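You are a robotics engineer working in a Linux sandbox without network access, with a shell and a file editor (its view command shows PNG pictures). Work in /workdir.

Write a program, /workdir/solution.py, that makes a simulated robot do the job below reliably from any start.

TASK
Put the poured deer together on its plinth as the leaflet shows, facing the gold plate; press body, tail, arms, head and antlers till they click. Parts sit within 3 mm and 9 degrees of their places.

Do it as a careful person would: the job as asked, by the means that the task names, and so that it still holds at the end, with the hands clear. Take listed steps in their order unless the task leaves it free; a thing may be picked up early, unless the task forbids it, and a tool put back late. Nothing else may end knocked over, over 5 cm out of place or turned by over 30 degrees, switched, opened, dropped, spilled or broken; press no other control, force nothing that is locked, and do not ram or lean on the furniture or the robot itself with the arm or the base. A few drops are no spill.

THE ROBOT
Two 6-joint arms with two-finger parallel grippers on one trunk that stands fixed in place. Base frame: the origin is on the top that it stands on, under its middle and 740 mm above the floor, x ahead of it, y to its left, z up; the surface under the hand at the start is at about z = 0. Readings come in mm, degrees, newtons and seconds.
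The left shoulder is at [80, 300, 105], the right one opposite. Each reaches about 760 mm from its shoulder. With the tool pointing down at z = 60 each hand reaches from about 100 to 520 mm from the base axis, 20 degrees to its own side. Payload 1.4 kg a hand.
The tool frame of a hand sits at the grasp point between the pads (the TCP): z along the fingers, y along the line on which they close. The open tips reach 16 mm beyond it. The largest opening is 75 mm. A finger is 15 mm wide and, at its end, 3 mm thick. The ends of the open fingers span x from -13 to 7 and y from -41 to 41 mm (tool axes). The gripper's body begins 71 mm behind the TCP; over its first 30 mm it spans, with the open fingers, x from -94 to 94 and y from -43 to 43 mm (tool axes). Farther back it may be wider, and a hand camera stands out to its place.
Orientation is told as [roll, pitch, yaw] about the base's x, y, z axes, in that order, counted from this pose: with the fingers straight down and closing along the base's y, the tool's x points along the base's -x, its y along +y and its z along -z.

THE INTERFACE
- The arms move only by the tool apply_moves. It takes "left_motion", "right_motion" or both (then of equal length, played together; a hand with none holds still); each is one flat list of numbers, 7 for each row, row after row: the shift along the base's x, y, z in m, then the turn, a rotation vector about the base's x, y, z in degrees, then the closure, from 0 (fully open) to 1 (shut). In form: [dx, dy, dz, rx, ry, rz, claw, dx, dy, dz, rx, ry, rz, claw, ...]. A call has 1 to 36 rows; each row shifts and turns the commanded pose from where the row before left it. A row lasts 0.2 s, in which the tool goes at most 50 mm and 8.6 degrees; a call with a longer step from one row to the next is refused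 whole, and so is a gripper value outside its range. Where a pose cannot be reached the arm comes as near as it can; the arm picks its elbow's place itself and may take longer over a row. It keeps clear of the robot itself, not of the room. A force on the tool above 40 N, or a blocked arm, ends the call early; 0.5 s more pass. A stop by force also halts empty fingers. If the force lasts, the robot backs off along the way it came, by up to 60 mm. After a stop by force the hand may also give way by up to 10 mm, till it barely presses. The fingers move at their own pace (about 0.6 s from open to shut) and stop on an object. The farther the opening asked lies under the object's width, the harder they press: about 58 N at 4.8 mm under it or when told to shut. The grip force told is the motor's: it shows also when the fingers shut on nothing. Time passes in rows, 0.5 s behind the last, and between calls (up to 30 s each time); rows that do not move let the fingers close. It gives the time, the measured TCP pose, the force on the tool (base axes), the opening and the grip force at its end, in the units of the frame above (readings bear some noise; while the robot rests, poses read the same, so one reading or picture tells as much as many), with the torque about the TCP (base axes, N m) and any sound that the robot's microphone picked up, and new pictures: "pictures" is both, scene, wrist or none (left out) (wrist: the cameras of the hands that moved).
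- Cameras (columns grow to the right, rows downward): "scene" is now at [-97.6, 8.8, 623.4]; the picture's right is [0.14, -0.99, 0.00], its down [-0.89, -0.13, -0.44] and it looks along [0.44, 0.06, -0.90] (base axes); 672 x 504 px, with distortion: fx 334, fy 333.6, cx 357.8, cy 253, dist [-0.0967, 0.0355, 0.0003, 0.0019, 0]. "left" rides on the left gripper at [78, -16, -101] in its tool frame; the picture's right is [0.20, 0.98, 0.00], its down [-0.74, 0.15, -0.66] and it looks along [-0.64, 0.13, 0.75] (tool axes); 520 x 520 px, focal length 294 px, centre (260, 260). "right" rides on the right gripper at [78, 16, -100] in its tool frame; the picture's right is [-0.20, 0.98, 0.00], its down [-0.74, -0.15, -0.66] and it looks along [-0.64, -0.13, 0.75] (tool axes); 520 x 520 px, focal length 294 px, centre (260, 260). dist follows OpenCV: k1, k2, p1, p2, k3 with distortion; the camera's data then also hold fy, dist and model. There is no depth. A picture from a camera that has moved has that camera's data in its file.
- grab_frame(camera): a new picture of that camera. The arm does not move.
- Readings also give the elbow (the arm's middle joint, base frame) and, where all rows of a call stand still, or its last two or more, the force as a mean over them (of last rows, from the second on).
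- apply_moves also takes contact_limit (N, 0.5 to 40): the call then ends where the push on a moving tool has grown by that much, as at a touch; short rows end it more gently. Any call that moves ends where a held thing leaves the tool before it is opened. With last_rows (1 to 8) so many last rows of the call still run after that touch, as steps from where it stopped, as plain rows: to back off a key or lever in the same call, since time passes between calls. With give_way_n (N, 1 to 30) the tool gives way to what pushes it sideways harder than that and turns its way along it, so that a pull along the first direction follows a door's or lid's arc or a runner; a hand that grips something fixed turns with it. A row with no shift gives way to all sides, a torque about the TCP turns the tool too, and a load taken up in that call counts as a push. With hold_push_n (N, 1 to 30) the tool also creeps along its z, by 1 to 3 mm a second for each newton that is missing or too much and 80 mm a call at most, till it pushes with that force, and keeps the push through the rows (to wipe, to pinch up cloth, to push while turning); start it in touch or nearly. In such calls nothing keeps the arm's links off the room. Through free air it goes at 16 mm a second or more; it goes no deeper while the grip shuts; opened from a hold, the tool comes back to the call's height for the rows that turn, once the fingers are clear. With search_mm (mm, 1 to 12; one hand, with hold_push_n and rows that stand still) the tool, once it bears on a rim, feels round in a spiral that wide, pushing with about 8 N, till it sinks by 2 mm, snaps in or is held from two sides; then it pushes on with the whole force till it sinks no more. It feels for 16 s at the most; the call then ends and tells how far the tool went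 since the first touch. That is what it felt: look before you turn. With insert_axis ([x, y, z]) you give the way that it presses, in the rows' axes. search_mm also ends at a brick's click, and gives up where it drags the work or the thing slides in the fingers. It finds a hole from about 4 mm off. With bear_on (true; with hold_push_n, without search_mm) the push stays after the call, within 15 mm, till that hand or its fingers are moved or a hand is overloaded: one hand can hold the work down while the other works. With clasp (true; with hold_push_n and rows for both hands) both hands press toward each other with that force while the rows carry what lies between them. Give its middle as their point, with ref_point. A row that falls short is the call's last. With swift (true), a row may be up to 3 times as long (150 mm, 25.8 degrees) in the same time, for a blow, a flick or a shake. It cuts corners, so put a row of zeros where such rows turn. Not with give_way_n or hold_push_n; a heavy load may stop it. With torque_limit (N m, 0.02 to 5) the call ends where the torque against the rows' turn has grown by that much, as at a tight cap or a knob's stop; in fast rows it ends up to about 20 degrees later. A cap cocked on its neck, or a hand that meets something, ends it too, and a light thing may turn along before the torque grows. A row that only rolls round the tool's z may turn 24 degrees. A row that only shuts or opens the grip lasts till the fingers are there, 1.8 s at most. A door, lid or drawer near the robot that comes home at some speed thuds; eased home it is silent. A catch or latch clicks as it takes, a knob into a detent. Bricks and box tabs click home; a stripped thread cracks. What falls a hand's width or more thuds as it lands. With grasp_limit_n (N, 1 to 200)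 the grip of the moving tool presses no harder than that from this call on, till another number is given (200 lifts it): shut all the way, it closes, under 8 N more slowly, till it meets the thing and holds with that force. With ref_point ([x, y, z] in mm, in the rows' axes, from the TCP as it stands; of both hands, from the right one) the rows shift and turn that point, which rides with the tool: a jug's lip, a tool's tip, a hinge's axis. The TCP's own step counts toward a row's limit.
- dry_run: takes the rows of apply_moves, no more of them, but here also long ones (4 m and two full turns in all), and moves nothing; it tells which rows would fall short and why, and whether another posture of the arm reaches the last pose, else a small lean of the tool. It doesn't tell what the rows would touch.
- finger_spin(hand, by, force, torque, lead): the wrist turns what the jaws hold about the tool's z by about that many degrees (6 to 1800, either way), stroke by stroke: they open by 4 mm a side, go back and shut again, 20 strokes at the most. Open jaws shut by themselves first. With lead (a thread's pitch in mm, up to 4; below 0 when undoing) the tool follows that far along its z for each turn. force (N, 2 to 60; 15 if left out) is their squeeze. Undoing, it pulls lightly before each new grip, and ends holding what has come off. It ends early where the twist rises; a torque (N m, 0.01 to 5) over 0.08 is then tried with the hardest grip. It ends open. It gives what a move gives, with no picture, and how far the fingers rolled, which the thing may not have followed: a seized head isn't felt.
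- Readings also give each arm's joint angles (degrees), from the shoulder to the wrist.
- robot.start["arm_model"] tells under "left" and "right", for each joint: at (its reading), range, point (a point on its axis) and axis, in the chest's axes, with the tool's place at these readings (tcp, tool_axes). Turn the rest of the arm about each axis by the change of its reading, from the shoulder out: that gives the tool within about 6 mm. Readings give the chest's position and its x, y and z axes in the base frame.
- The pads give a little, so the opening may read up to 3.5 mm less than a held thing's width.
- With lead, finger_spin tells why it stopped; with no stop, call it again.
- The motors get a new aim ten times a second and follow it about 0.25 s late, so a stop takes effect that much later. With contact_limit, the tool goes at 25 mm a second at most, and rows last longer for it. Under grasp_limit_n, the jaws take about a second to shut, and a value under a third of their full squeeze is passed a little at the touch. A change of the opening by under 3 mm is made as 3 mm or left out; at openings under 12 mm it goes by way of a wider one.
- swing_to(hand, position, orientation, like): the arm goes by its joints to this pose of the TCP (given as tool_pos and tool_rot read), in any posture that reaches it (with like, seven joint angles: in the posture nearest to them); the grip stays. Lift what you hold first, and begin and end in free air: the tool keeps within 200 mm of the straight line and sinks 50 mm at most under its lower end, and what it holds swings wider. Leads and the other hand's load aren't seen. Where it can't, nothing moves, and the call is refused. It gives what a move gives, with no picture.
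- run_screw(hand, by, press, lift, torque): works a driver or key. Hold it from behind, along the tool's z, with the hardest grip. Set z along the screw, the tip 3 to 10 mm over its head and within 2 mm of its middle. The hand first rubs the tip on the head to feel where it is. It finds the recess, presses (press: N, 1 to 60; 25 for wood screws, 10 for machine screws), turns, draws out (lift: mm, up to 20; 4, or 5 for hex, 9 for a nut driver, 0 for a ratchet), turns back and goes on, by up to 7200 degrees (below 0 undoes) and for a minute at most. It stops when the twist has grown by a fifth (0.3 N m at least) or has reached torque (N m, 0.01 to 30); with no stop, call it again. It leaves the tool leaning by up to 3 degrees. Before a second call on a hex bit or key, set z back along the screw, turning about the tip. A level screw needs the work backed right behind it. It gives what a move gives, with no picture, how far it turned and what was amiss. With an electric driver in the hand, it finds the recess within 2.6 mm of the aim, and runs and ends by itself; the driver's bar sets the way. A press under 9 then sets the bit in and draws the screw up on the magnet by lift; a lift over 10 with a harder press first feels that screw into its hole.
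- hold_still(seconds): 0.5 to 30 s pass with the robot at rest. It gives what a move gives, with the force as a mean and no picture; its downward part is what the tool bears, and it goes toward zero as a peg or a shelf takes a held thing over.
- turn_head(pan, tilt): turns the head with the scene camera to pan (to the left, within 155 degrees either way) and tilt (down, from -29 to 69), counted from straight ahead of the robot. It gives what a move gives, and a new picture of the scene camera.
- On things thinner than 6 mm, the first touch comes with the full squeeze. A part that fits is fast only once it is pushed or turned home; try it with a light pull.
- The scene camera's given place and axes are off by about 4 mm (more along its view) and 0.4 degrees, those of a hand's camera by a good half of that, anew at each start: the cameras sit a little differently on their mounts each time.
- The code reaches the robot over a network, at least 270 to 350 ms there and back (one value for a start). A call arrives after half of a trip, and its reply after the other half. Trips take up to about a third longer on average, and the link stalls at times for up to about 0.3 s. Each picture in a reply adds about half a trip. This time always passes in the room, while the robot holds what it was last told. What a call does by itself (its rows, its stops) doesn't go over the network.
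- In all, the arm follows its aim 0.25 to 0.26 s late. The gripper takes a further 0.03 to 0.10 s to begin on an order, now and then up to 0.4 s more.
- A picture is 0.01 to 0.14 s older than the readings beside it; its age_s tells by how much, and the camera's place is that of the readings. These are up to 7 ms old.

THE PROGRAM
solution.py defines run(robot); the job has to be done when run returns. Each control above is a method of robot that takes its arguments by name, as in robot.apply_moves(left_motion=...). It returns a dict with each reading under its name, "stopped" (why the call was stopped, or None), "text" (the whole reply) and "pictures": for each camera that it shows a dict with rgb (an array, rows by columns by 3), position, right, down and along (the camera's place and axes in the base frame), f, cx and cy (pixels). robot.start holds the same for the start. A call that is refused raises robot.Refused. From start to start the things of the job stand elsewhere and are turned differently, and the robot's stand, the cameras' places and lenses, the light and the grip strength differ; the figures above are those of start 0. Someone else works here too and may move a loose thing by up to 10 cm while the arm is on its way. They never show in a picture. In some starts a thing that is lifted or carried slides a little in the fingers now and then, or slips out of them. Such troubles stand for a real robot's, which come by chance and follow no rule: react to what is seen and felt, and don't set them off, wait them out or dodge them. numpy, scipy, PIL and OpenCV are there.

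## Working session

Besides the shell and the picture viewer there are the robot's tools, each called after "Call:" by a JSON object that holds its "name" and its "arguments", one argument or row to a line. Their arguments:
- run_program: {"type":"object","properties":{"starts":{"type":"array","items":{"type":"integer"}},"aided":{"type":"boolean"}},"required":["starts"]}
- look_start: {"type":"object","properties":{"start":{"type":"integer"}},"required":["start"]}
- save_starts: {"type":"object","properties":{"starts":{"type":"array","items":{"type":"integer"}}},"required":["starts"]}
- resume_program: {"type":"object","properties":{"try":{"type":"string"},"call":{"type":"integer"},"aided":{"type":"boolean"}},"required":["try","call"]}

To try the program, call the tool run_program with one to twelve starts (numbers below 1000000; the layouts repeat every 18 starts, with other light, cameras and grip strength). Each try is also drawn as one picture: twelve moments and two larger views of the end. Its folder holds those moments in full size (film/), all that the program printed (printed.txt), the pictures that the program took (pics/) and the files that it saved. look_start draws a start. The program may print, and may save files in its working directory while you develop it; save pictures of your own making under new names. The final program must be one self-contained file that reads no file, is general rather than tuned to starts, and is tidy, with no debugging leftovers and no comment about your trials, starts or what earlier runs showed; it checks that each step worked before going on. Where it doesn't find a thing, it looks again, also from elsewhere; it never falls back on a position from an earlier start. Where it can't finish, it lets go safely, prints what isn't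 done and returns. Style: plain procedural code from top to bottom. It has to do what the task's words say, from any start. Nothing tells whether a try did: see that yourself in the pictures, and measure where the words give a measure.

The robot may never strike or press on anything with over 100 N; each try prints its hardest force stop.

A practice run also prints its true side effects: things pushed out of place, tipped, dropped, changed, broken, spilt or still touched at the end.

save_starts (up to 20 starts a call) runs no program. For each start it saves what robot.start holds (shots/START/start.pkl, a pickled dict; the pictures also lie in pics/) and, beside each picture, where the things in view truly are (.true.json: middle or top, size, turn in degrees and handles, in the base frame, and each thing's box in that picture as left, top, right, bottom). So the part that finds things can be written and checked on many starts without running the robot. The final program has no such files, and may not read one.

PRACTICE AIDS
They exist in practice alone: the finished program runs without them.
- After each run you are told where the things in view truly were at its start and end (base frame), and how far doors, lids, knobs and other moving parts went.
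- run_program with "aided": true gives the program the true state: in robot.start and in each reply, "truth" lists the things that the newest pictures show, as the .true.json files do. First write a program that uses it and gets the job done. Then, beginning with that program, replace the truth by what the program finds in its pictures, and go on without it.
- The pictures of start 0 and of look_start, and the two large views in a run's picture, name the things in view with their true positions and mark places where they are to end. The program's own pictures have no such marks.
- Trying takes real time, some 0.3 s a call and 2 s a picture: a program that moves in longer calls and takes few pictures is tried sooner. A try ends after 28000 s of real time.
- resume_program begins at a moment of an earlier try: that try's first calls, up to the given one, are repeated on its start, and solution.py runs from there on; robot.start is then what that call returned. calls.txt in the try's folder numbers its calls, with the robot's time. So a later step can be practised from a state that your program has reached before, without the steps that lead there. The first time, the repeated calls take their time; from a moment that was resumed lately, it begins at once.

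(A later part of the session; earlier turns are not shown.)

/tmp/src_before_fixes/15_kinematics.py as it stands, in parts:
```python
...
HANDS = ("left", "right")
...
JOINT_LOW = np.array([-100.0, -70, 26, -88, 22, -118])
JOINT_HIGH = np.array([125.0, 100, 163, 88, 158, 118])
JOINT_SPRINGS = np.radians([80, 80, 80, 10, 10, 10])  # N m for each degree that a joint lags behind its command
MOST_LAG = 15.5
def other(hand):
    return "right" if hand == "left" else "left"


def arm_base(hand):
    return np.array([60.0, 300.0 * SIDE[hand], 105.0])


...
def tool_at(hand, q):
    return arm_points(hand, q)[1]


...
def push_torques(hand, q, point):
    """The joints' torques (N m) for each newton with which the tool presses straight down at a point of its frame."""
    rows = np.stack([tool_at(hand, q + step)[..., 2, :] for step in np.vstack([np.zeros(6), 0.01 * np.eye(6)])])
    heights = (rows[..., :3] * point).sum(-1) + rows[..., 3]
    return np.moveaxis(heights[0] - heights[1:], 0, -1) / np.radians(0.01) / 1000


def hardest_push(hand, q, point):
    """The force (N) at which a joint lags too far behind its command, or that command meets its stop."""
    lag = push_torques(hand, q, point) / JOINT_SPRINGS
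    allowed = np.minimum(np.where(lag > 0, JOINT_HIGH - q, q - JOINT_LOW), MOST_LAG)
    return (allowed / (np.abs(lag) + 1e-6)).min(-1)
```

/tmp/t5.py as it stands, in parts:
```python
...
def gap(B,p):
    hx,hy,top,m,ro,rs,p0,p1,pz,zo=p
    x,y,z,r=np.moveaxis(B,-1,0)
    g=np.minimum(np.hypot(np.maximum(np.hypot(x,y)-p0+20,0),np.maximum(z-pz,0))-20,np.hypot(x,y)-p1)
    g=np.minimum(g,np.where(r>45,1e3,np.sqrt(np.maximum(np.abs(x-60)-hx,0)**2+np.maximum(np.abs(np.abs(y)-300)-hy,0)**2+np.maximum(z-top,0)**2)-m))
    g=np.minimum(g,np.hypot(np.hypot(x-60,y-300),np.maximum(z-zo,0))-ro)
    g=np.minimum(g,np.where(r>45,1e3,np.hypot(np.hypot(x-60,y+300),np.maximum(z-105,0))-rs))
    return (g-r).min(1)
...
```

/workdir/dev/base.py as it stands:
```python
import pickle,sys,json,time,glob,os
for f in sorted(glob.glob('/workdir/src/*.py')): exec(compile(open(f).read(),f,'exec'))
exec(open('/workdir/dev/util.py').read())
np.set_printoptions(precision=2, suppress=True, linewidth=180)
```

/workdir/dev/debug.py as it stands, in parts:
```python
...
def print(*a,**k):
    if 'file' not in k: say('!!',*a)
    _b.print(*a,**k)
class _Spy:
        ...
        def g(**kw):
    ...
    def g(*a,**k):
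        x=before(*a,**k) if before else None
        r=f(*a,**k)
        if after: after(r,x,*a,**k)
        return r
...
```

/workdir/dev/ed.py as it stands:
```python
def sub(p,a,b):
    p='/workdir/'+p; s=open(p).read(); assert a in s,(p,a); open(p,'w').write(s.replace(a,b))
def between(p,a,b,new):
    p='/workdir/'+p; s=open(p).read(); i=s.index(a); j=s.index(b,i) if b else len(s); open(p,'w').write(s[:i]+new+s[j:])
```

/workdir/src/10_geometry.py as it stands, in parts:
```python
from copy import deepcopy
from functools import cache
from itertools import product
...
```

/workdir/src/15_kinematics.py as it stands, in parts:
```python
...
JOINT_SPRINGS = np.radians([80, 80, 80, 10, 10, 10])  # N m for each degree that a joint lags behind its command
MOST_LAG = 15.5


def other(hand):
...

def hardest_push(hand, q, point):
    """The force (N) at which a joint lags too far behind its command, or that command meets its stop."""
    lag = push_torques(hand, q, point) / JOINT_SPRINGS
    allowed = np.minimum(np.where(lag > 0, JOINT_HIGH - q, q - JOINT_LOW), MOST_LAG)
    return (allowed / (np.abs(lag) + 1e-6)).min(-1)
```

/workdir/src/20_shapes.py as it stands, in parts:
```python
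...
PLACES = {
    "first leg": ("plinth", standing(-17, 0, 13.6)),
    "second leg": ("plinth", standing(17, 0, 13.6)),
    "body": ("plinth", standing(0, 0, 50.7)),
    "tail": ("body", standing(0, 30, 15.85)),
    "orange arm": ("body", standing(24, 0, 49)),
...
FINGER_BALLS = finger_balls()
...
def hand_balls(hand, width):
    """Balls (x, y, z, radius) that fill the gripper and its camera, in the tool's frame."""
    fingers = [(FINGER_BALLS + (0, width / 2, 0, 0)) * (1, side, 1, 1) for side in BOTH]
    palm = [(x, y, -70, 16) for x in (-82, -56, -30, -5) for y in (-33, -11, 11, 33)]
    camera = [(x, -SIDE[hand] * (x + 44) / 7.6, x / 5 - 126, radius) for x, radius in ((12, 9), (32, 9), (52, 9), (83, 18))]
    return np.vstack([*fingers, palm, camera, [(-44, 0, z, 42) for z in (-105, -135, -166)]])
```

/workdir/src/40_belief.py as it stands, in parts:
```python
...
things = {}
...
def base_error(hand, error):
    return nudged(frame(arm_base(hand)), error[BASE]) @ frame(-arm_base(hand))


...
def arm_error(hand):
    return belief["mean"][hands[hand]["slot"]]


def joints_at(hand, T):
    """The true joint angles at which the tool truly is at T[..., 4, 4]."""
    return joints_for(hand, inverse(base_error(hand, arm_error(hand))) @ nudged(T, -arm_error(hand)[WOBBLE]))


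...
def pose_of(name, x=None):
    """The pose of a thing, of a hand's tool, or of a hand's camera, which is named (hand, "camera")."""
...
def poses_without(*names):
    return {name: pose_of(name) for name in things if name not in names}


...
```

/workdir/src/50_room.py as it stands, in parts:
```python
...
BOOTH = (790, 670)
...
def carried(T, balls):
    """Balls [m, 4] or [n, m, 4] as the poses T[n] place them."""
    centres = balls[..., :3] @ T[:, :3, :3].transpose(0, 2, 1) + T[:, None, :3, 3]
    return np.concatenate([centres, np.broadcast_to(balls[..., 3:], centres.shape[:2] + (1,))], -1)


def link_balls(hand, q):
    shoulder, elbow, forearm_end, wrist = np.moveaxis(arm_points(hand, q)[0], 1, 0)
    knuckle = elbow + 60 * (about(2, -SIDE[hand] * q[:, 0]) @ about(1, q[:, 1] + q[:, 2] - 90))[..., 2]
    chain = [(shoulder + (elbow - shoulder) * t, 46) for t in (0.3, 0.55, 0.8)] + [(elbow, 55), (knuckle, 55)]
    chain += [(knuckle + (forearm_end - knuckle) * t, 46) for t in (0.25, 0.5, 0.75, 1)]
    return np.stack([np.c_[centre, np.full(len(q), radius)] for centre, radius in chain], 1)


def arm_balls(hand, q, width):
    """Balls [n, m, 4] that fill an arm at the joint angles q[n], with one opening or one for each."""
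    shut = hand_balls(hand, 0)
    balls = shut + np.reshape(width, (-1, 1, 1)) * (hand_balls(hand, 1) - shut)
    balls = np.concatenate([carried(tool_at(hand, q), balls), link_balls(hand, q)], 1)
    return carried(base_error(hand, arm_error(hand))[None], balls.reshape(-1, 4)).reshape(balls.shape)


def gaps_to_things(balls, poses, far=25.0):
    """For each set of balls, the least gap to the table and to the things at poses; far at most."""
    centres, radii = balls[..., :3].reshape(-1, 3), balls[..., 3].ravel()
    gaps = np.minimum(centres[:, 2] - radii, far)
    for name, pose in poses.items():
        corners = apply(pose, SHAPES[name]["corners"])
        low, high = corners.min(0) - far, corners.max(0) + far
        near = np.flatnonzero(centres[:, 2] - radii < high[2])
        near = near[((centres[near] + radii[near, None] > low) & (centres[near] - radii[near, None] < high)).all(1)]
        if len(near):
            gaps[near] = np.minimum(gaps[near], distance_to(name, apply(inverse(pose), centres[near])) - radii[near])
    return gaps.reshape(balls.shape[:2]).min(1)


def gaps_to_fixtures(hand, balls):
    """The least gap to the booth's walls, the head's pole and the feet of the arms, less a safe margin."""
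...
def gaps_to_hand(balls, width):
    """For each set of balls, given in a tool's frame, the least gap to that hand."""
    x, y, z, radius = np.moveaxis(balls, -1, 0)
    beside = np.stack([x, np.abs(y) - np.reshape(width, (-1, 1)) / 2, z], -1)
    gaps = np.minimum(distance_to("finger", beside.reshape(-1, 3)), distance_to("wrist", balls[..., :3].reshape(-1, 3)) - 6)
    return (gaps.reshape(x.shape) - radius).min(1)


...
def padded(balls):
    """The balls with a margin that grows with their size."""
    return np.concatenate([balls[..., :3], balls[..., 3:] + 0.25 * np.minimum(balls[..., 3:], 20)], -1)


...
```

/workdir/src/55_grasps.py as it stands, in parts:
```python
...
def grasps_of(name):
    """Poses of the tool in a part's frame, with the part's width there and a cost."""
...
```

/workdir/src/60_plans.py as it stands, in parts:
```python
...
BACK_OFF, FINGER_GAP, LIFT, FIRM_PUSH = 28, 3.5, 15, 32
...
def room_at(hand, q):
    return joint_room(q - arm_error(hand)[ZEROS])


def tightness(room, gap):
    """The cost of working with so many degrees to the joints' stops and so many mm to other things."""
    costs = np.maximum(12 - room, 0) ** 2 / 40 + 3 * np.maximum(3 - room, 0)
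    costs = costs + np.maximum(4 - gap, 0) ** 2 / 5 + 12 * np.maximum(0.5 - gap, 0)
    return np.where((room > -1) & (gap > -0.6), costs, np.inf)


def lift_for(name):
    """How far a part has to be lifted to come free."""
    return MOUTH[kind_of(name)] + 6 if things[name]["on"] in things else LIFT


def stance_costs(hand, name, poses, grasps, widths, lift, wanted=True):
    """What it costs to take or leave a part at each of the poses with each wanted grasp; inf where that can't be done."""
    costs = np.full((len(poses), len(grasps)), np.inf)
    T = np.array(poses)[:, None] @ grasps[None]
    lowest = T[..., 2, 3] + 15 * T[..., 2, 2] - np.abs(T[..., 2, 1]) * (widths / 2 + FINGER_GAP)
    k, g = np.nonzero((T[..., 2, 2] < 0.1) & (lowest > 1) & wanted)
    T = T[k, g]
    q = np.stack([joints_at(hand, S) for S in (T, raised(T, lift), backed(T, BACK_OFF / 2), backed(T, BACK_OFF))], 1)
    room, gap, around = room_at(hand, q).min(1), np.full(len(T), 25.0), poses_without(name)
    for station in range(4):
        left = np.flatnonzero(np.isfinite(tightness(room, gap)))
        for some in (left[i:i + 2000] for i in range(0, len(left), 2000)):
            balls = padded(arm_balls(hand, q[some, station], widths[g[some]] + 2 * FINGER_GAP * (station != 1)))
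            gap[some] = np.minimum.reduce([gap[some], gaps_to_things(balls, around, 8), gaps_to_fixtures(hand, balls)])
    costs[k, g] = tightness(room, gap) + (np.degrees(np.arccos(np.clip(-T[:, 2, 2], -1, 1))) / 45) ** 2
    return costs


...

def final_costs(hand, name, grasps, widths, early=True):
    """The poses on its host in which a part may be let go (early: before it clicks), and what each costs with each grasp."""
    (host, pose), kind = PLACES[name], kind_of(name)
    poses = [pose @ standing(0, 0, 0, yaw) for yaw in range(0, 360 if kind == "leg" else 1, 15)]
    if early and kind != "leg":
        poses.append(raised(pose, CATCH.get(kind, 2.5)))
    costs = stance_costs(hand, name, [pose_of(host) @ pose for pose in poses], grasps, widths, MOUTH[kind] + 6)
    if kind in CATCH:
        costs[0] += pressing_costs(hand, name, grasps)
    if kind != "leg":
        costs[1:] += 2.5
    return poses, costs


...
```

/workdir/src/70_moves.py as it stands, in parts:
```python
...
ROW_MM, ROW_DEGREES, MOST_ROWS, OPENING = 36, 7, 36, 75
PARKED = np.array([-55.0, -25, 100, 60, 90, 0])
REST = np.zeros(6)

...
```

```bash
cd /workdir && sed -n 296,322p runs/026_start10/out.txt | cut -c1-330; sed -n 112,120p runs/026_start5/out.txt | cut -c1-250; sed -n 176,183p runs/026_start5/out.txt | cut -c1-250;  sed -n 288,299p runs/026_start5/out.txt | cut -c1-250; cat /tmp/t6.py | head -20
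```

```text
[511]   ~ stopped in row 4 (left hand): touch
[511] down [-0.5 -0.4  6.4  0.  -0.  -0.1] F [-0.8, -0.3, 0.0]
[513]   lean 12 F [-0.9, -1.3, 10.9] w 51.9 drift [ 0.7  0.6 -0.9] moved [ 1.1  1.6 -2.   0.5 -0.1 -0. ]
[514]   lean 17 F [-0.7, -0.2, 16.2] w 51.9 drift [-0.7  0.1 -1. ] moved [-0.2  1.6 -3.5  0.5 -0.1 -0.3]
[515]   ~ heard: snap
[515]   lean 22 F [0.5, -1.0, 18.1] w 51.9 drift [-1.8  0.7 -3.9] moved [-0.9  2.5 -7.7  1.1  0.4 -0.3]
[516]   lean 2 F [0.3, -0.1, 1.4] w 51.7 drift [ 0.4  0.3 -0.1] moved [ 0.6  0.7 -6.1 -0.  -0.1 -0. ]
[517] look l head:77 plin:81 orar:71 body:78 tail:55 sele:67
[520] look l left:95 head:83 plin:82 orar:82 body:76 tail:58 sele:83
[520] left head on body [ 1.3 -0.8  1.4  0.2 -1.   0.5]
[521] plan gold antler right to head 22.4 pad [-1.  0. 10.] tilt 15 15 4s
[525] look r right:92 blan:100 goan:97 rack:88
[528] look r right:88 goan:93 blan:100 rack:90
[534] grip gold antler [-0.1  0.2  0.9  0.1 -0.1  0.1] 13.9 13.3
[536] look r blan:100 goan:99 rack:89
[536] plan gold antler right to rack 29.0 pad [-0.  0. 11.] tilt 15 14 4s
[538] look r blan:100 goan:99 rack:92
[541] look lr left:89 head:85 goan:94 blan:100 rack:91
[541] above [-0.3  0.4  9.9  0.1  0.2  0.2]
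[542]   ~ stopped in row 11 (right hand): touch
[542] down [-0.6  0.6  1.   0.2  0.2  0. ] F [0.0, -0.2, 0.2]
[543] look lr left:91 head:86 goan:91 blan:99 rack:90
[545]   ~ right hand out of reach, approached as far as the arm can: row 7 (row 7: joint 4 at its end (1 is at the shoulder); short by 8.0 mm and 0.0 degrees)
[545] !! gold antler: the right arm stopped on its way: out of reach
[552] look l head:79 left:82 plin:78 orar:82 body:68 coll:78 sele:75 grar:89 file:74
[555] look r right:95 goan:98 blan:100 rack:91
[557] look r right:88 blan:100 goan:91 rack:93
[192] down [-0.4 -0.2  1.4  0.1 -0.1  0.3] F [-0.3, -0.8, 0.1]
[194]   ~ heard: snap
[194]   lean 12 F [1.3, 1.9, 12.1] w 17.0 drift [-1.   1.5 -0.5] moved [-0.4 -2.6 -5.6 -1.4  0.  -0.5]
[195]   lean 2 F [-0.8, -0.2, 1.3] w 17.0 drift [ 0.9 -0.  -1.3] moved [ 0.6 -0.7 -2.4 -0.6 -0.4 -0.4]
[196] look r body:87 head:86 plin:71 sele:90 tail:92
[199] look r right:97 body:93 head:85 plin:81 sele:95
[199] !! tail: the tail is not where it should be
[202] plan orange arm left to right 9.1 pad [ 21.   3. -18.] tilt 6  9s
[206] look l left:96 orar:97 goan:80 plin:100 rack:95
[301] plan collar left to body 12.9 pad [-2. -4. 10.] tilt 22 22 9s
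[304] look l left:52 coll:92
[306] look l coll:95
[309]   ~ left hand out of reach, approached as far as the arm can: row 1 (row 1: the arm would meet the robot's body; short by 4.0 mm and 0.0 degrees)
[309] !! collar: the left arm stopped on its way: out of reach
[316] look l left:88 plin:93 body:89 orar:95 grar:94 file:85 head:97 sele:85
[318] look l left:75 coll:98 plin:100 body:90 grar:100 sele:89
[318] plan collar left to None 11.9 pad [ 0. -4.  9.] tilt 37 37 10s
[511] look r head:75 goan:75 blan:86 plin:68 orar:59
[517] look lr left:79 head:78 blan:82 grar:86 body:78 plin:88 coll:75 file:93 tail:94 sele:78 goan:78 orar:78
[524] look lr left:79 head:76 blan:83 grar:83 body:77 plin:87 coll:74 file:93 goan:70 sele:83 tail:100 orar:84
[524] above [-1.   0.1 12.7  0.  -0.  -0.1]
[526] down [-0.3 -0.6  4.3  0.6 -0.6  0.1] F [0.1, 2.0, 0.4]
[527] look lr left:81 head:76 grar:82 blan:79 body:85 plin:88 coll:77 file:98 goan:67 sele:72 tail:82 orar:67
[530] look lr left:82 head:75 blan:89 grar:87 body:82 goan:76 plin:91 coll:81 file:91 tail:88 sele:82 right:95 orar:89
[530] left blue antler on head [ 0.4  0.1  2.2 -0.4  1.1 -1. ]
[530] plan blue antler right to PRESS 2.3 pad [ 4.  0. 14.] tilt 31  0s
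[531] !! blue antler: no clear way for the right arm
[539] look l head:75 left:85 plin:90 body:96 grar:84 blan:94 coll:74 orar:100 file:85 sele:82 goan:86
[541] look l left:95 head:73 plin:97 goan:84 blan:99 body:84 grar:98 coll:97 file:81 orar:85 sele:93
src=open('/tmp/t5.py').read(); exec(src[:src.index('p=np.array([35')])
def parts(B):
    x,y,z,r=np.moveaxis(B,-1,0); big=r>45
    d={}
    d['pole link']=np.where(big,np.hypot(x,y)-r,1e3).min(1)
    d['pole hand high']=np.where(~big&(z-r>60),np.hypot(x,y)-r,1e3).min(1)
    d['pole hand low']=np.where(~big&(z-r<=60),np.hypot(x,y)-r,1e3).min(1)
    d['plate']=(np.sqrt(np.maximum(np.abs(x-60)-35,0)**2+np.maximum(np.abs(np.abs(y)-300)-100,0)**2+np.maximum(z-20,0)**2)-r+1e3*big).min(1)
    d['other']=(np.hypot(np.hypot(x-60,y-300),np.maximum(z-105,0))-r).min(1)
    d['own']=(np.hypot(np.hypot(x-60,y+300),np.maximum(z-105,0))-r+1e3*big).min(1)
    return d
a,b=parts(F),parts(Bk)
for k in a: print(k,'free pct 0,1,3,10',np.percentile(a[k],[0,1,3,10]).round())
for lim in ({'pole link':30,'pole hand high':42,'pole hand low':62,'plate':28,'other':68,'own':55},{'pole link':22,'pole hand high':38,'pole hand low':62,'plate':28,'other':68,'own':55},
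            {'pole link':36,'pole hand high':42,'pole hand low':62,'plate':30,'other':68,'own':60}):
    ga=np.min([a[k]-lim[k] for k in a],0); gb=np.min([b[k]-lim[k] for k in a],0)
    print(lim,'free<0',(ga<0).mean().round(3),(ga<-8).mean().round(3),'blocked>0',(gb>0).mean().round(3),(gb>5).mean().round(3),(gb>10).mean().round(3))
    print({k:int((a[k]-lim[k]<-4).sum()) for k in a})
np.set_printoptions(precision=0)
for i in np.flatnonzero(gb>3): print({k:int(b[k][i]) for k in b if b[k][i]<100},tool_at('right',blocked[i])[:3,3],blocked[i])
```

```bash
cd /workdir && sed -n 118,166p runs/026_start7/out.txt | cut -c1-220; sed -n 226,240p runs/026_start7/out.txt | cut -c1-220; sed -n 255,270p runs/026_start10/out.txt | cut -c1-220
```

```text
[208] look lr right:78 grar:90 orar:92 goan:90 blan:97 rack:87 plin:100 sele:100 body:94
[208] plan orange arm left to body 4.8 pad [ 4. -0.  7.] tilt 50 39 0s
[211] look l body:90 orar:97 grar:93 tail:75
[213] look l body:85 tail:88 orar:100 grar:91 plin:100
[218] look lr body:87 right:82 goan:91 tail:83 grar:95 orar:91 plin:99 rack:86 sele:95 file:89
[218] above [ 0.1 -0.3 11.9 -0.5  0.9 -0. ]
[219]   ~ stopped in row 12 (left hand): touch
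[219] down [-0.5 -0.5  3.2 -0.4 -0.1  0. ] F [0.3, -0.4, 0.9]
[221]   lean 12 F [1.1, -0.7, 7.8] w 17.7 drift [-1.   0.4 -2.2] moved [-2.1  1.1 -3.8  0.8  1.   0. ]
[222]   ~ left hand out of reach, approached as far as the arm can: row 3 (row 3: the arm would meet the robot's body; short by 4.0 mm and 1.0 degrees)
[222]   lean 17 F [1.0, -0.5, 12.1] w 17.7 drift [-0.7  0.6  0.2] moved [-2.2  1.6 -4.3  0.7  1.3  0.2]
[223]   ~ left hand out of reach, approached as far as the arm can: row 1 (row 1: the arm would meet the robot's body; short by 4.0 mm and 1.0 degrees)
[223]   lean 22 F [-0.1, -0.3, 12.5] w 17.7 drift [-0.2  0.2  0.7] moved [-2.2  1.6 -4.3  0.7  1.3  0.2]
[224]   ~ left hand out of reach, approached as far as the arm can: row 1 (row 1: the arm would meet the robot's body; short by 4.0 mm and 1.0 degrees)
[224]   lean 27 F [1.1, -0.3, 13.2] w 17.7 drift [ 0.4 -0.1  0.7] moved [-2.2  1.6 -4.3  0.7  1.3  0.2]
[225]   lean 28 F [0.9, -0.8, 11.9] w 17.7 drift [ 0.5  0.2 -0.1] moved [-2.1  2.  -4.5  0.7  1.5  0.2]
[226]   lean 2 F [0.4, 0.5, 0.3] w 17.8 drift [ 37.6 -15.8  15.4] moved [ 35.  -14.4  13.5  -4.4  -8.7  -0.9]
[227] look l orar:51
[227] !! orange arm: the orange arm does not go in
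[233] look r body:95 right:98 plin:99 sele:84 file:82
[234] look l orar:82
[234] plan orange arm left to body 11.5 pad [ 4. -1.  9.] tilt 46 48 8s
[237] look l body:91 orar:92 grar:94 tail:83
[239] look l body:76 grar:94 tail:79 orar:97
[243] look lr body:80 right:76 goan:98 grar:98 tail:72 orar:95 rack:96 plin:99 sele:95 file:86
[250] look lr body:81 right:77 goan:89 grar:96 tail:79 orar:97 rack:96 plin:100 sele:90 file:81
[250] above [-0.   0.1 11.5 -0.1  0.6  0.5]
[251]   ~ stopped in row 10 (left hand): touch
[251] down [ 0.5  0.9  5.8 -0.1 -0.4  0.2] F [-0.7, 0.5, -0.7]
[252]   ~ left hand out of reach, approached as far as the arm can: row 1 (row 1: the arm would meet the robot's body; short by 11.0 mm and 3.0 degrees)
[252]   lean 6 F [-1.1, -0.6, 2.3] w 17.7 drift [ 1.  -0.4  1.6] moved [ 0.4  0.   0.4  0.2  0.4 -0.3]
[253]   lean 6 F [-0.5, 1.0, -0.3] w 17.7 drift [ 1.  -0.5  1.4] moved [ 0.4 -0.1  0.2  0.3  0.5 -0.4]
[254]   lean 6 F [-0.1, -1.8, 0.0] w 17.7 drift [ 1.  -0.5  1.5] moved [ 0.4 -0.1  0.2  0.3  0.5 -0.4]
[255]   lean 6 F [-0.5, 0.6, 0.8] w 17.7 drift [ 1.  -1.   1.9] moved [ 0.7 -0.2  1.1 -0.6  0.3 -3.5]
[256]   lean 6 F [-1.3, 2.1, 1.8] w 17.7 drift [ 1.4 -1.2  3.2] moved [ 1.6  0.1  2.9 -1.2 -0.1 -7.5]
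[257]   lean 6 F [-0.4, -0.5, -0.9] w 17.7 drift [ 3.8 -0.8  4.1] moved [  4.5   1.    4.2  -1.6  -0.6 -11. ]
[258]   lean 6 F [0.3, 0.4, 0.2] w 17.7 drift [ 3.4 -1.1  4.7] moved [ 3.6  0.2  4.4 -1.1 -0.2 -7.7]
[259]   lean 6 F [0.1, 0.5, 0.4] w 17.7 drift [ 1.5 -1.3  3.3] moved [ 1.2 -0.5  2.4 -0.5  0.2 -3. ]
[260]   lean 6 F [-0.9, -0.7, 0.6] w 17.7 drift [ 1.6 -0.8  2.9] moved [ 1.6  0.3  2.3 -0.7  0.  -5.7]
[261]   lean 0 F [0.2, -0.2, 2.1] w 17.7 drift [22.7 -6.3 27.1] moved [21.6 -5.3 26.9 -2.2 -7.  -6.7]
[261] above [ 0.   0.  32.7  0.   0.   0. ]
[265] down [ 3.  -2.3  3.5 -0.6 -1.2 -0.4] F [0.7, 0.0, -0.4]
[266] look lr body:81 tail:51 goan:93 orar:97 rack:94 right:87 plin:99 head:85 grar:91 sele:95 file:86
[269] look lr body:85 tail:70 goan:92 rack:97 left:96 right:88 plin:99 head:82 grar:100 sele:95 file:90
[269] !! orange arm: the orange arm is not where it should be
[277] look l left:96 plin:70 body:96 grar:95 file:76 sele:74
[279] look l body:95 left:94 sele:79 file:71 plin:98
[281] look l left:94 body:90 grar:94 tail:87
[281] seek orange arm
[403] left green arm on body [-0.3  0.1  1.2 -0.1  1.6 -0.4]
[404] plan collar right to None 8.8 pad [ 0.  0. 10.] tilt 0 0 3s
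[408] look r right:92 coll:99 rack:100
[410] look r right:92 coll:99
[412] look r right:72 coll:97
[413] grip collar [-0.   0.1 -0.8  0.1  0.1 -0.3] 31.5 30.8
[415] look r coll:99
[415] plan collar right to None 8.5 pad [-0.  0.  9.] tilt 0 0 1s
[416]   ~ stopped in row 34 (right hand): the held thing left the tool; the commanded pose is now the measured one
[416] !! collar: the collar has slipped out of the right hand
[420] seek collar
[422] look r right:75 coll:99 rack:99
[425] look l left:96 plin:67 body:84 grar:99 file:74 orar:95 sele:74
[425] seek collar
[428] look r right:76 coll:99 rack:92
[440]   ~ heard: thud | stopped in row 13 (left hand): the held thing left the tool; the commanded pose is now the measured one
[440] !! head: the left arm stopped on its way: stopped in row 13 (left hand): the held thing left the tool; the commanded pose is now the measured one
[441] !! head: the head has slipped out of the left hand
[447] look l plin:81 body:69 orar:81 coll:86 grar:96 sele:67 file:68
[447] seek head
[449] look l head:63 grar:91 plin:100 coll:71 file:73 body:75
[449] look l head:86 grar:93 plin:100 coll:71 file:73 body:78
[451] look l head:93
[451] look l 
[451] plan head right to body 1.3 pad [ 0. -3. 22.] tilt 11 12 0s
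[455] look r head:92 right:88 plin:93
[458] look r head:88 right:64
[466] !! head: the fingers missed the head
[473] look l plin:73 head:88 body:73 orar:81 coll:90 sele:76 grar:92 file:69
[473] seek head
[475] look l head:70
```

```bash
cd /workdir && export OMP_NUM_THREADS=1 OPENBLAS_NUM_THREADS=1 && python - <<'E'
exec(open('dev/ed.py').read())
between('src/50_room.py','def gaps_to_fixtures','def gaps_to_hand','''def gaps_to_fixtures(hand, balls):
    """The least gap to the booth's walls, the head's leaning pole and the arms' feet with their plates, less a safe margin."""
    x, y, z, radius = np.moveaxis(balls, -1, 0)
    gaps = np.minimum(np.minimum(BOOTH[0] - x, BOOTH[1] - np.abs(y)), np.hypot(x + z / 4, y) - np.where(z < 50, 64, 50))
    for foot in HANDS:
        ahead, aside = np.abs(x - arm_base(foot)[0]), np.abs(y - arm_base(foot)[1])
        column = np.sqrt(ahead ** 2 + aside ** 2 + np.maximum(z - 105, 0) ** 2) - (55 if foot == hand else 70)
        plate = np.sqrt(sum(np.maximum(off, 0) ** 2 for off in (ahead - 35, aside - 100, z - 20))) - 34
        gaps = np.minimum(gaps, np.where((radius > 50) & (foot == hand), np.inf, np.minimum(column, plate)))
    return (gaps - radius).min(1)


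''')
between('src/50_room.py','def gaps_to_arm','def padded','''def gaps_to_links(balls, hand, q):
    """For each set of balls, the least gap to the links of an arm at the joint angles q[n] or q[1], less a safe margin."""
    return np.min([(np.linalg.norm(balls[..., :3] - link[:, None, :3], axis=-1) - balls[..., 3] - link[:, 3:]).min(1)
                   for link in np.moveaxis(link_balls(hand, q), 1, 0)], axis=0) - 14


def gaps_to_arm(balls, hand, q, width):
    """For each set of balls, the least gap to an arm at the joint angles q[n] or q[1]."""
    T = base_error(hand, arm_error(hand)) @ tool_at(hand, q)
    return np.minimum(gaps_to_hand(carried(np.linalg.inv(T), balls), width), gaps_to_links(balls, hand, q))


''')
E
cat /tmp/t5.py | head -20; python dev/why.py 10:gold_antler 1:gold_antler 1:blue_antler | cut -c1-260
```

```text
exec(open('/workdir/dev/base.py').read())
from scipy.optimize import differential_evolution, minimize
st=pickle.load(open('shots/1/start.pkl','rb')); start_belief(st); belief['mean'][:]=0
D=[d for d in pickle.load(open('/tmp/probes.pkl','rb')) if d[5]=='027' and d[2]>9 and (d[3] is None or 'meet' in d[3])]
free=np.array([Q[max(r-2,0)] if why else Q[-1] for h,Q,r,why,s,_ in D]); blocked=np.array([Q[r] for h,Q,r,why,s,_ in D if why])
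ok=lambda Q:Q[(joint_room(Q)>6)]
free,blocked=ok(free),ok(blocked); print(len(free),len(blocked))
def prep(Q):
    B=padded(arm_balls('right',Q,75)); return B.astype(np.float32)
F,Bk=prep(free),prep(blocked)
def gap(B,p):
    hx,hy,top,m,ro,rs,p0,p1,pz,zo=p
    x,y,z,r=np.moveaxis(B,-1,0)
    g=np.minimum(np.hypot(np.maximum(np.hypot(x,y)-p0+20,0),np.maximum(z-pz,0))-20,np.hypot(x,y)-p1)
    g=np.minimum(g,np.where(r>45,1e3,np.sqrt(np.maximum(np.abs(x-60)-hx,0)**2+np.maximum(np.abs(np.abs(y)-300)-hy,0)**2+np.maximum(z-top,0)**2)-m))
    g=np.minimum(g,np.hypot(np.hypot(x-60,y-300),np.maximum(z-zo,0))-ro)
    g=np.minimum(g,np.where(r>45,1e3,np.hypot(np.hypot(x-60,y+300),np.maximum(z-105,0))-rs))
    return (g-r).min(1)
def loss(p): return (np.logaddexp(0,-gap(F,p)/3).sum()+3*np.logaddexp(0,gap(Bk,p)/3).clip(0,4).sum())
def rep(p): 
== 10:gold_antler 1139 at [ 326. -168.   44.] up [0. 0. 1.] x -153 final [192.  57. 158.] 159
   left start 7 2.1 z[ 0.4  0.2 -0.9] x[0.8 0.4 0.5] p[-1. -1. 10.] ; 2.9 z[ 0.6  0.4 -0.7] x[0.6 0.4 0.7] p[-2. -1. 10.]
       final 68 of 97 0.6 z[-0.5  0.  -0.9] x[ 0.9  0.  -0.5] p[ 4. -0. 20.] ; 1.0 z[-0.6  0.  -0.8] x[ 0.8  0.  -0.6] p[ 5. -0. 19.] ; 1.3 z[-0.3  0.  -0.9] x[ 0.9  0.  -0.3] p[ 3. -0. 14.]
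   right start 85 0.2 z[ 0.  0. -1.] x[1. 0. 0.] p[ 3. -0. 20.] ; 0.5 z[-0.2  0.  -1. ] x[ 1.   0.  -0.2] p[ 4. -0. 20.]
       final 14 of 18 4.2 z[ 0.4 -0.2 -0.9] x[ 0.8 -0.4  0.5] p[-1.  1. 10.] ; 4.5 z[ 0.6 -0.4 -0.7] x[ 0.6 -0.4  0.7] p[-2.  1. 10.] ; 4.6 z[ 0.6 -0.4 -0.7] x[-0.6  0.4 -0.7] p[-2.  1. 10.]
== 1:gold_antler 1139 at [ 409. -101.   44.] up [0. 0. 1.] x -177 final [427. 223. 158.] 7
   left start 60 0.7 z[-0.5  0.  -0.9] x[ 0.9  0.  -0.5] p[ 4. -0. 20.] ; 1.0 z[-0.6  0.  -0.8] x[ 0.8  0.  -0.6] p[ 5. -0. 19.]
       final 88 of 112 0.9 z[ 0.3  0.  -0.9] x[-0.9  0.  -0.3] p[ 3. -0. 14.] ; 1.0 z[ 0.5  0.  -0.9] x[-0.9  0.  -0.5] p[ 2.  0. 20.] ; 2.8 z[ 0.5  0.1 -0.9] x[-0.8 -0.2 -0.5] p[-1. -0. 10.]
   right start 75 0.5 z[-0.2  0.  -1. ] x[ 1.   0.  -0.2] p[ 4. -0. 20.] ; 0.6 z[-0.5  0.  -0.9] x[ 0.9  0.  -0.5] p[ 4. -0. 20.]
       final 30 of 35 5.2 z[ 0.6  0.6 -0.5] x[-0.4 -0.4 -0.9] p[-2. -2.  9.] ; 5.6 z[ 0.8  0.4 -0.5] x[-0.4 -0.2 -0.9] p[-2. -1.  9.] ; 6.0 z[ 0.5  0.8 -0.3] x[-0.1 -0.2 -1. ] p[-1. -3.  8.]
== 1:blue_antler 1139 at [ 415. -227.   44.] up [0. 0. 1.] x -177 final [401. 219. 158.] -173
   left start 0 
       final 55 of 79 0.6 z[-0.5  0.  -0.9] x[ 0.9  0.  -0.5] p[ 4. -0. 20.] ; 0.7 z[-0.3  0.  -0.9] x[ 0.9  0.  -0.3] p[ 3. -0. 14.] ; 2.3 z[-0.2  0.1 -1. ] x[ 0.9 -0.2 -0.3] p[ 1. -0. 10.]
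   right start 77 0.3 z[ 0.  0. -1.] x[1. 0. 0.] p[ 3. -0. 20.] ; 0.5 z[-0.2  0.  -1. ] x[ 1.   0.  -0.2] p[ 4. -0. 20.]
       final 18 of 17 7.2 z[-1.   0.  -0.3] x[ 0.3  0.  -1. ] p[ 3. -0.  8.] ; 7.3 z[ 0. -1. -0.] x[-0.  0. -1.] p[-0.  3.  8.] ; 8.5 z[-1.   0.  -0.2] x[ 0.2  0.  -1. ] p[ 6.  0. 18.]
```

```bash
cd /workdir && export OMP_NUM_THREADS=1 OPENBLAS_NUM_THREADS=1 && cat > /tmp/t9.py <<'E'
src=open('/tmp/t5.py').read(); exec(src[:src.index('def gap(B,p)')])
def fx(balls,big,bigplate,m):
    hand='right'
    x, y, z, radius = np.moveaxis(balls, -1, 0)
    gaps = np.hypot(x + z / 4, y) - np.where(z < 50, 64, 50)
    for foot in HANDS:
        ahead, aside = np.abs(x - arm_base(foot)[0]), np.abs(y - arm_base(foot)[1])
        column = np.sqrt(ahead ** 2 + aside ** 2 + np.maximum(z - 105, 0) ** 2) - (55 if foot == hand else 70)
        plate = np.sqrt(sum(np.maximum(off, 0) ** 2 for off in (ahead - 35, aside - 100, z - 20))) - m
        gaps = np.minimum(gaps, np.where((radius > big) & (foot == hand), np.inf, column))
        gaps = np.minimum(gaps, np.where((radius > bigplate) & (foot == hand), np.inf, plate))
    return np.minimum((gaps - radius).min(1),gaps_to_links(balls,'left',PARKED[None]))
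for a in product((45,50),(45,50),(30,34)):
    f,b=fx(F,*a),fx(Bk,*a); print(a,(f<-4).sum(),(f<-10).sum(),(b>0).sum(),(b>4).sum(),(b>10).sum())
print({n:len(grasps_of(n)[0]) for n in PLACES})
E
python /tmp/t9.py
```

```text
1127 323
(45, 45, 30) 300 215 43 28 14
(45, 45, 34) 313 227 39 21 12
(45, 50, 30) 300 215 43 28 14
(45, 50, 34) 313 227 39 21 12
(50, 45, 30) 300 215 43 28 14
(50, 45, 34) 313 227 39 21 12
(50, 50, 30) 300 215 43 28 14
(50, 50, 34) 313 227 39 21 12
{'first leg': 984, 'second leg': 984, 'body': 511, 'tail': 1344, 'orange arm': 1322, 'green arm': 1322, 'collar': 2002, 'head': 494, 'gold antler': 1139, 'blue antler': 1139}
```

```bash
cd /workdir && export OMP_NUM_THREADS=1 OPENBLAS_NUM_THREADS=1 && cat > /tmp/t9.py <<'E'
src=open('/tmp/t5.py').read(); exec(src[:src.index('def gap(B,p)')])
def terms(balls):
    hand='right'; d={}
    x, y, z, radius = np.moveaxis(balls, -1, 0)
    d['pole']=(np.hypot(x + z / 4, y) - np.where(z < 50, 64, 50)-radius).min(1)
    for foot in HANDS:
        ahead, aside = np.abs(x - arm_base(foot)[0]), np.abs(y - arm_base(foot)[1])
        column = np.sqrt(ahead ** 2 + aside ** 2 + np.maximum(z - 105, 0) ** 2) - (55 if foot == hand else 70)
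        plate = np.sqrt(sum(np.maximum(off, 0) ** 2 for off in (ahead - 35, aside - 100, z - 20))) - 34
        d['col'+foot]=np.where((radius > 50) & (foot == hand), np.inf, column-radius).min(1)
        d['plate'+foot]=np.where((radius > 50) & (foot == hand), np.inf, plate-radius).min(1)
    d['links']=gaps_to_links(balls,'left',PARKED[None])
    return d
f,b=terms(F),terms(Bk)
for k in f:
    rest=np.min([b[j] for j in b if j!=k],0)
    print(k,'free pct',np.percentile(f[k],[0,1,3,10,20]).round(),'only-explained blocked',np.sort(b[k][(rest>4)&(b[k]<15)]).round()[::4])
E
python /tmp/t9.py
```

```text
1127 323
pole free pct [-45. -31. -24. -11.   5.] only-explained blocked [-49. -40. -35. -33. -30. -29. -28. -27. -26. -24. -23. -23. -22. -22. -20. -19. -18. -18. -17. -16. -15. -13. -13. -11. -11. -10.  -9.  -8.  -7.  -6.  -5.  -4.  -3.  -1.  -1.
   0.   2.   4.  12.]
colleft free pct [-29. -16. -11.   4.  31.] only-explained blocked [-18. -15. -10.  -6.  13.]
plateleft free pct [-37. -20. -10.   6.  27.] only-explained blocked [-25. -17. -13.  -8.  -5.  -2.   2.   5.]
colright free pct [14. 21. 32. 54. 74.] only-explained blocked []
plateright free pct [-19.  -2.  13.  43.  65.] only-explained blocked [-21.]
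links free pct [-29. -22. -13.  10.  34.] only-explained blocked [-29. -21. -17.  -7.  -3.   3.  10.]
```

```bash
cd /workdir && export OMP_NUM_THREADS=1 OPENBLAS_NUM_THREADS=1 && python - <<'E'
exec(open('dev/ed.py').read())
sub('src/50_room.py','''the least gap to the table and to the things at poses; far at most."""
    centres, radii = balls[..., :3].reshape(-1, 3), balls[..., 3].ravel()
    gaps = np.minimum(centres[:, 2] - radii, far)
''','''the least gap to the table, the booth's walls and the things at poses; far at most."""
    centres, radii = balls[..., :3].reshape(-1, 3), balls[..., 3].ravel()
    gaps = np.minimum(np.minimum.reduce([centres[:, 2], BOOTH[0] - centres[:, 0], BOOTH[1] - np.abs(centres[:, 1])]) - radii, far)
''')
sub('src/50_room.py','''    """The least gap to the booth's walls, the head's leaning pole and the arms' feet with their plates, less a safe margin."""
    x, y, z, radius = np.moveaxis(balls, -1, 0)
    gaps = np.minimum(np.minimum(BOOTH[0] - x, BOOTH[1] - np.abs(y)), np.hypot(x + z / 4, y) - np.where(z < 50, 64, 50))
''','''    """The least gap to the head's leaning pole and the arms' feet, less the margin that the robot keeps at most."""
    x, y, z, radius = np.moveaxis(balls, -1, 0)
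    gaps = np.hypot(x + z / 4, y) - np.where(z < 50, 64, 50)
''')
sub('src/10_geometry.py','from functools import cache','from functools import cache, lru_cache')
sub('src/70_moves.py','PARKED = np.array([-55.0, -25, 100, 60, 90, 0])\n','')
sub('src/15_kinematics.py','MOST_LAG = 15.5\n','MOST_LAG = 15.5\nPARKED = np.array([-55.0, -25, 100, 60, 90, 0])\n')
between('src/15_kinematics.py','def hardest_push',None,'''def hardest_push(hand, q, point):
    """The force (N) at which a joint lags too far behind its command, or that command meets its stop."""
    lag = push_torques(hand, q, point) / JOINT_SPRINGS
    allowed = np.minimum(np.where(lag > 0, JOINT_HIGH - q, q - JOINT_LOW), MOST_LAG)
    return (allowed / (np.abs(lag) + 1e-6)).min(-1)
''')
between('src/60_plans.py','def tightness','def lift_for','''def tightness(room, gap):
    """The cost of working with so many degrees to the joints' stops and so many mm to other things."""
    costs = np.maximum(12 - room, 0) ** 2 / 40 + 4 * np.maximum(3.5 - room, 0)
    costs = costs + np.maximum(4 - gap, 0) ** 2 / 5 + 12 * np.maximum(0.5 - gap, 0)
    return np.where((room > -1) & (gap > -0.8), costs, np.inf)


def crowding(hand, balls):
    """The cost of coming so near to the robot's own parts, the other arm being parked, that it may not go there."""
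    gap = np.minimum(gaps_to_fixtures(hand, balls), gaps_to_links(balls, other(hand), PARKED[None]))
    return np.where(gap > -25, np.maximum(5 - gap, 0) ** 2 / 35, np.inf)


''')
between('src/60_plans.py','    room, gap, around = room_at','def final_costs','''    room, gap, crowd, around = room_at(hand, q).min(1), np.full(len(T), 25.0), np.zeros(len(T)), poses_without(name)
    for station in range(4):
        left = np.flatnonzero(np.isfinite(tightness(room, gap) + crowd))
        for some in (left[i:i + 2000] for i in range(0, len(left), 2000)):
            balls = padded(arm_balls(hand, q[some, station], widths[g[some]] + 2 * FINGER_GAP * (station != 1)))
            gap[some] = np.minimum(gap[some], gaps_to_things(balls, around, 8))
            crowd[some] = np.maximum(crowd[some], crowding(hand, balls[:, ::-3]))
    costs[k, g] = tightness(room, gap) + crowd + (np.degrees(np.arccos(np.clip(-T[:, 2, 2], -1, 1))) / 45) ** 2
    return costs


def pressing_costs(hand, name, grasps):
    """What speaks against pressing a part home with each grasp: an arm that can't bear it, or a pinch far from the peg."""
    q, point = joints_at(hand, pose_of(PLACES[name][0]) @ PLACES[name][1] @ grasps), np.linalg.inv(grasps)[:, :3, 3]
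    bent = q + np.clip(0.8 * FIRM_PUSH * push_torques(hand, q, point) / JOINT_SPRINGS, -MOST_LAG, MOST_LAG)
    hindered = crowding(hand, padded(arm_balls(hand, bent, 20))[:, ::-3]) + np.maximum(3 - room_at(hand, bent), 0) / 2
    aside = np.linalg.norm((grasps @ (-1.5, 0, 9, 1))[:, :2], axis=1)
    return np.maximum(FIRM_PUSH - hardest_push(hand, q, point), 0) / 3 + np.minimum(hindered, 10) + np.maximum(aside - 12, 0)


''')
sub('src/60_plans.py','''        costs[0] += pressing_costs(hand, name, grasps)
''','''        possible = np.flatnonzero(np.isfinite(costs[0]))
        costs[0, possible] += pressing_costs(hand, name, grasps[possible]) if len(possible) else 0
''')
E
grep -n "hand_balls" src/20_shapes.py; python - <<'E'
exec(open('/workdir/dev/base.py').read())
b=hand_balls('left',20); print(len(b), len(FINGER_BALLS))
E
```

```text
159:def hand_balls(hand, width):
139 58
```

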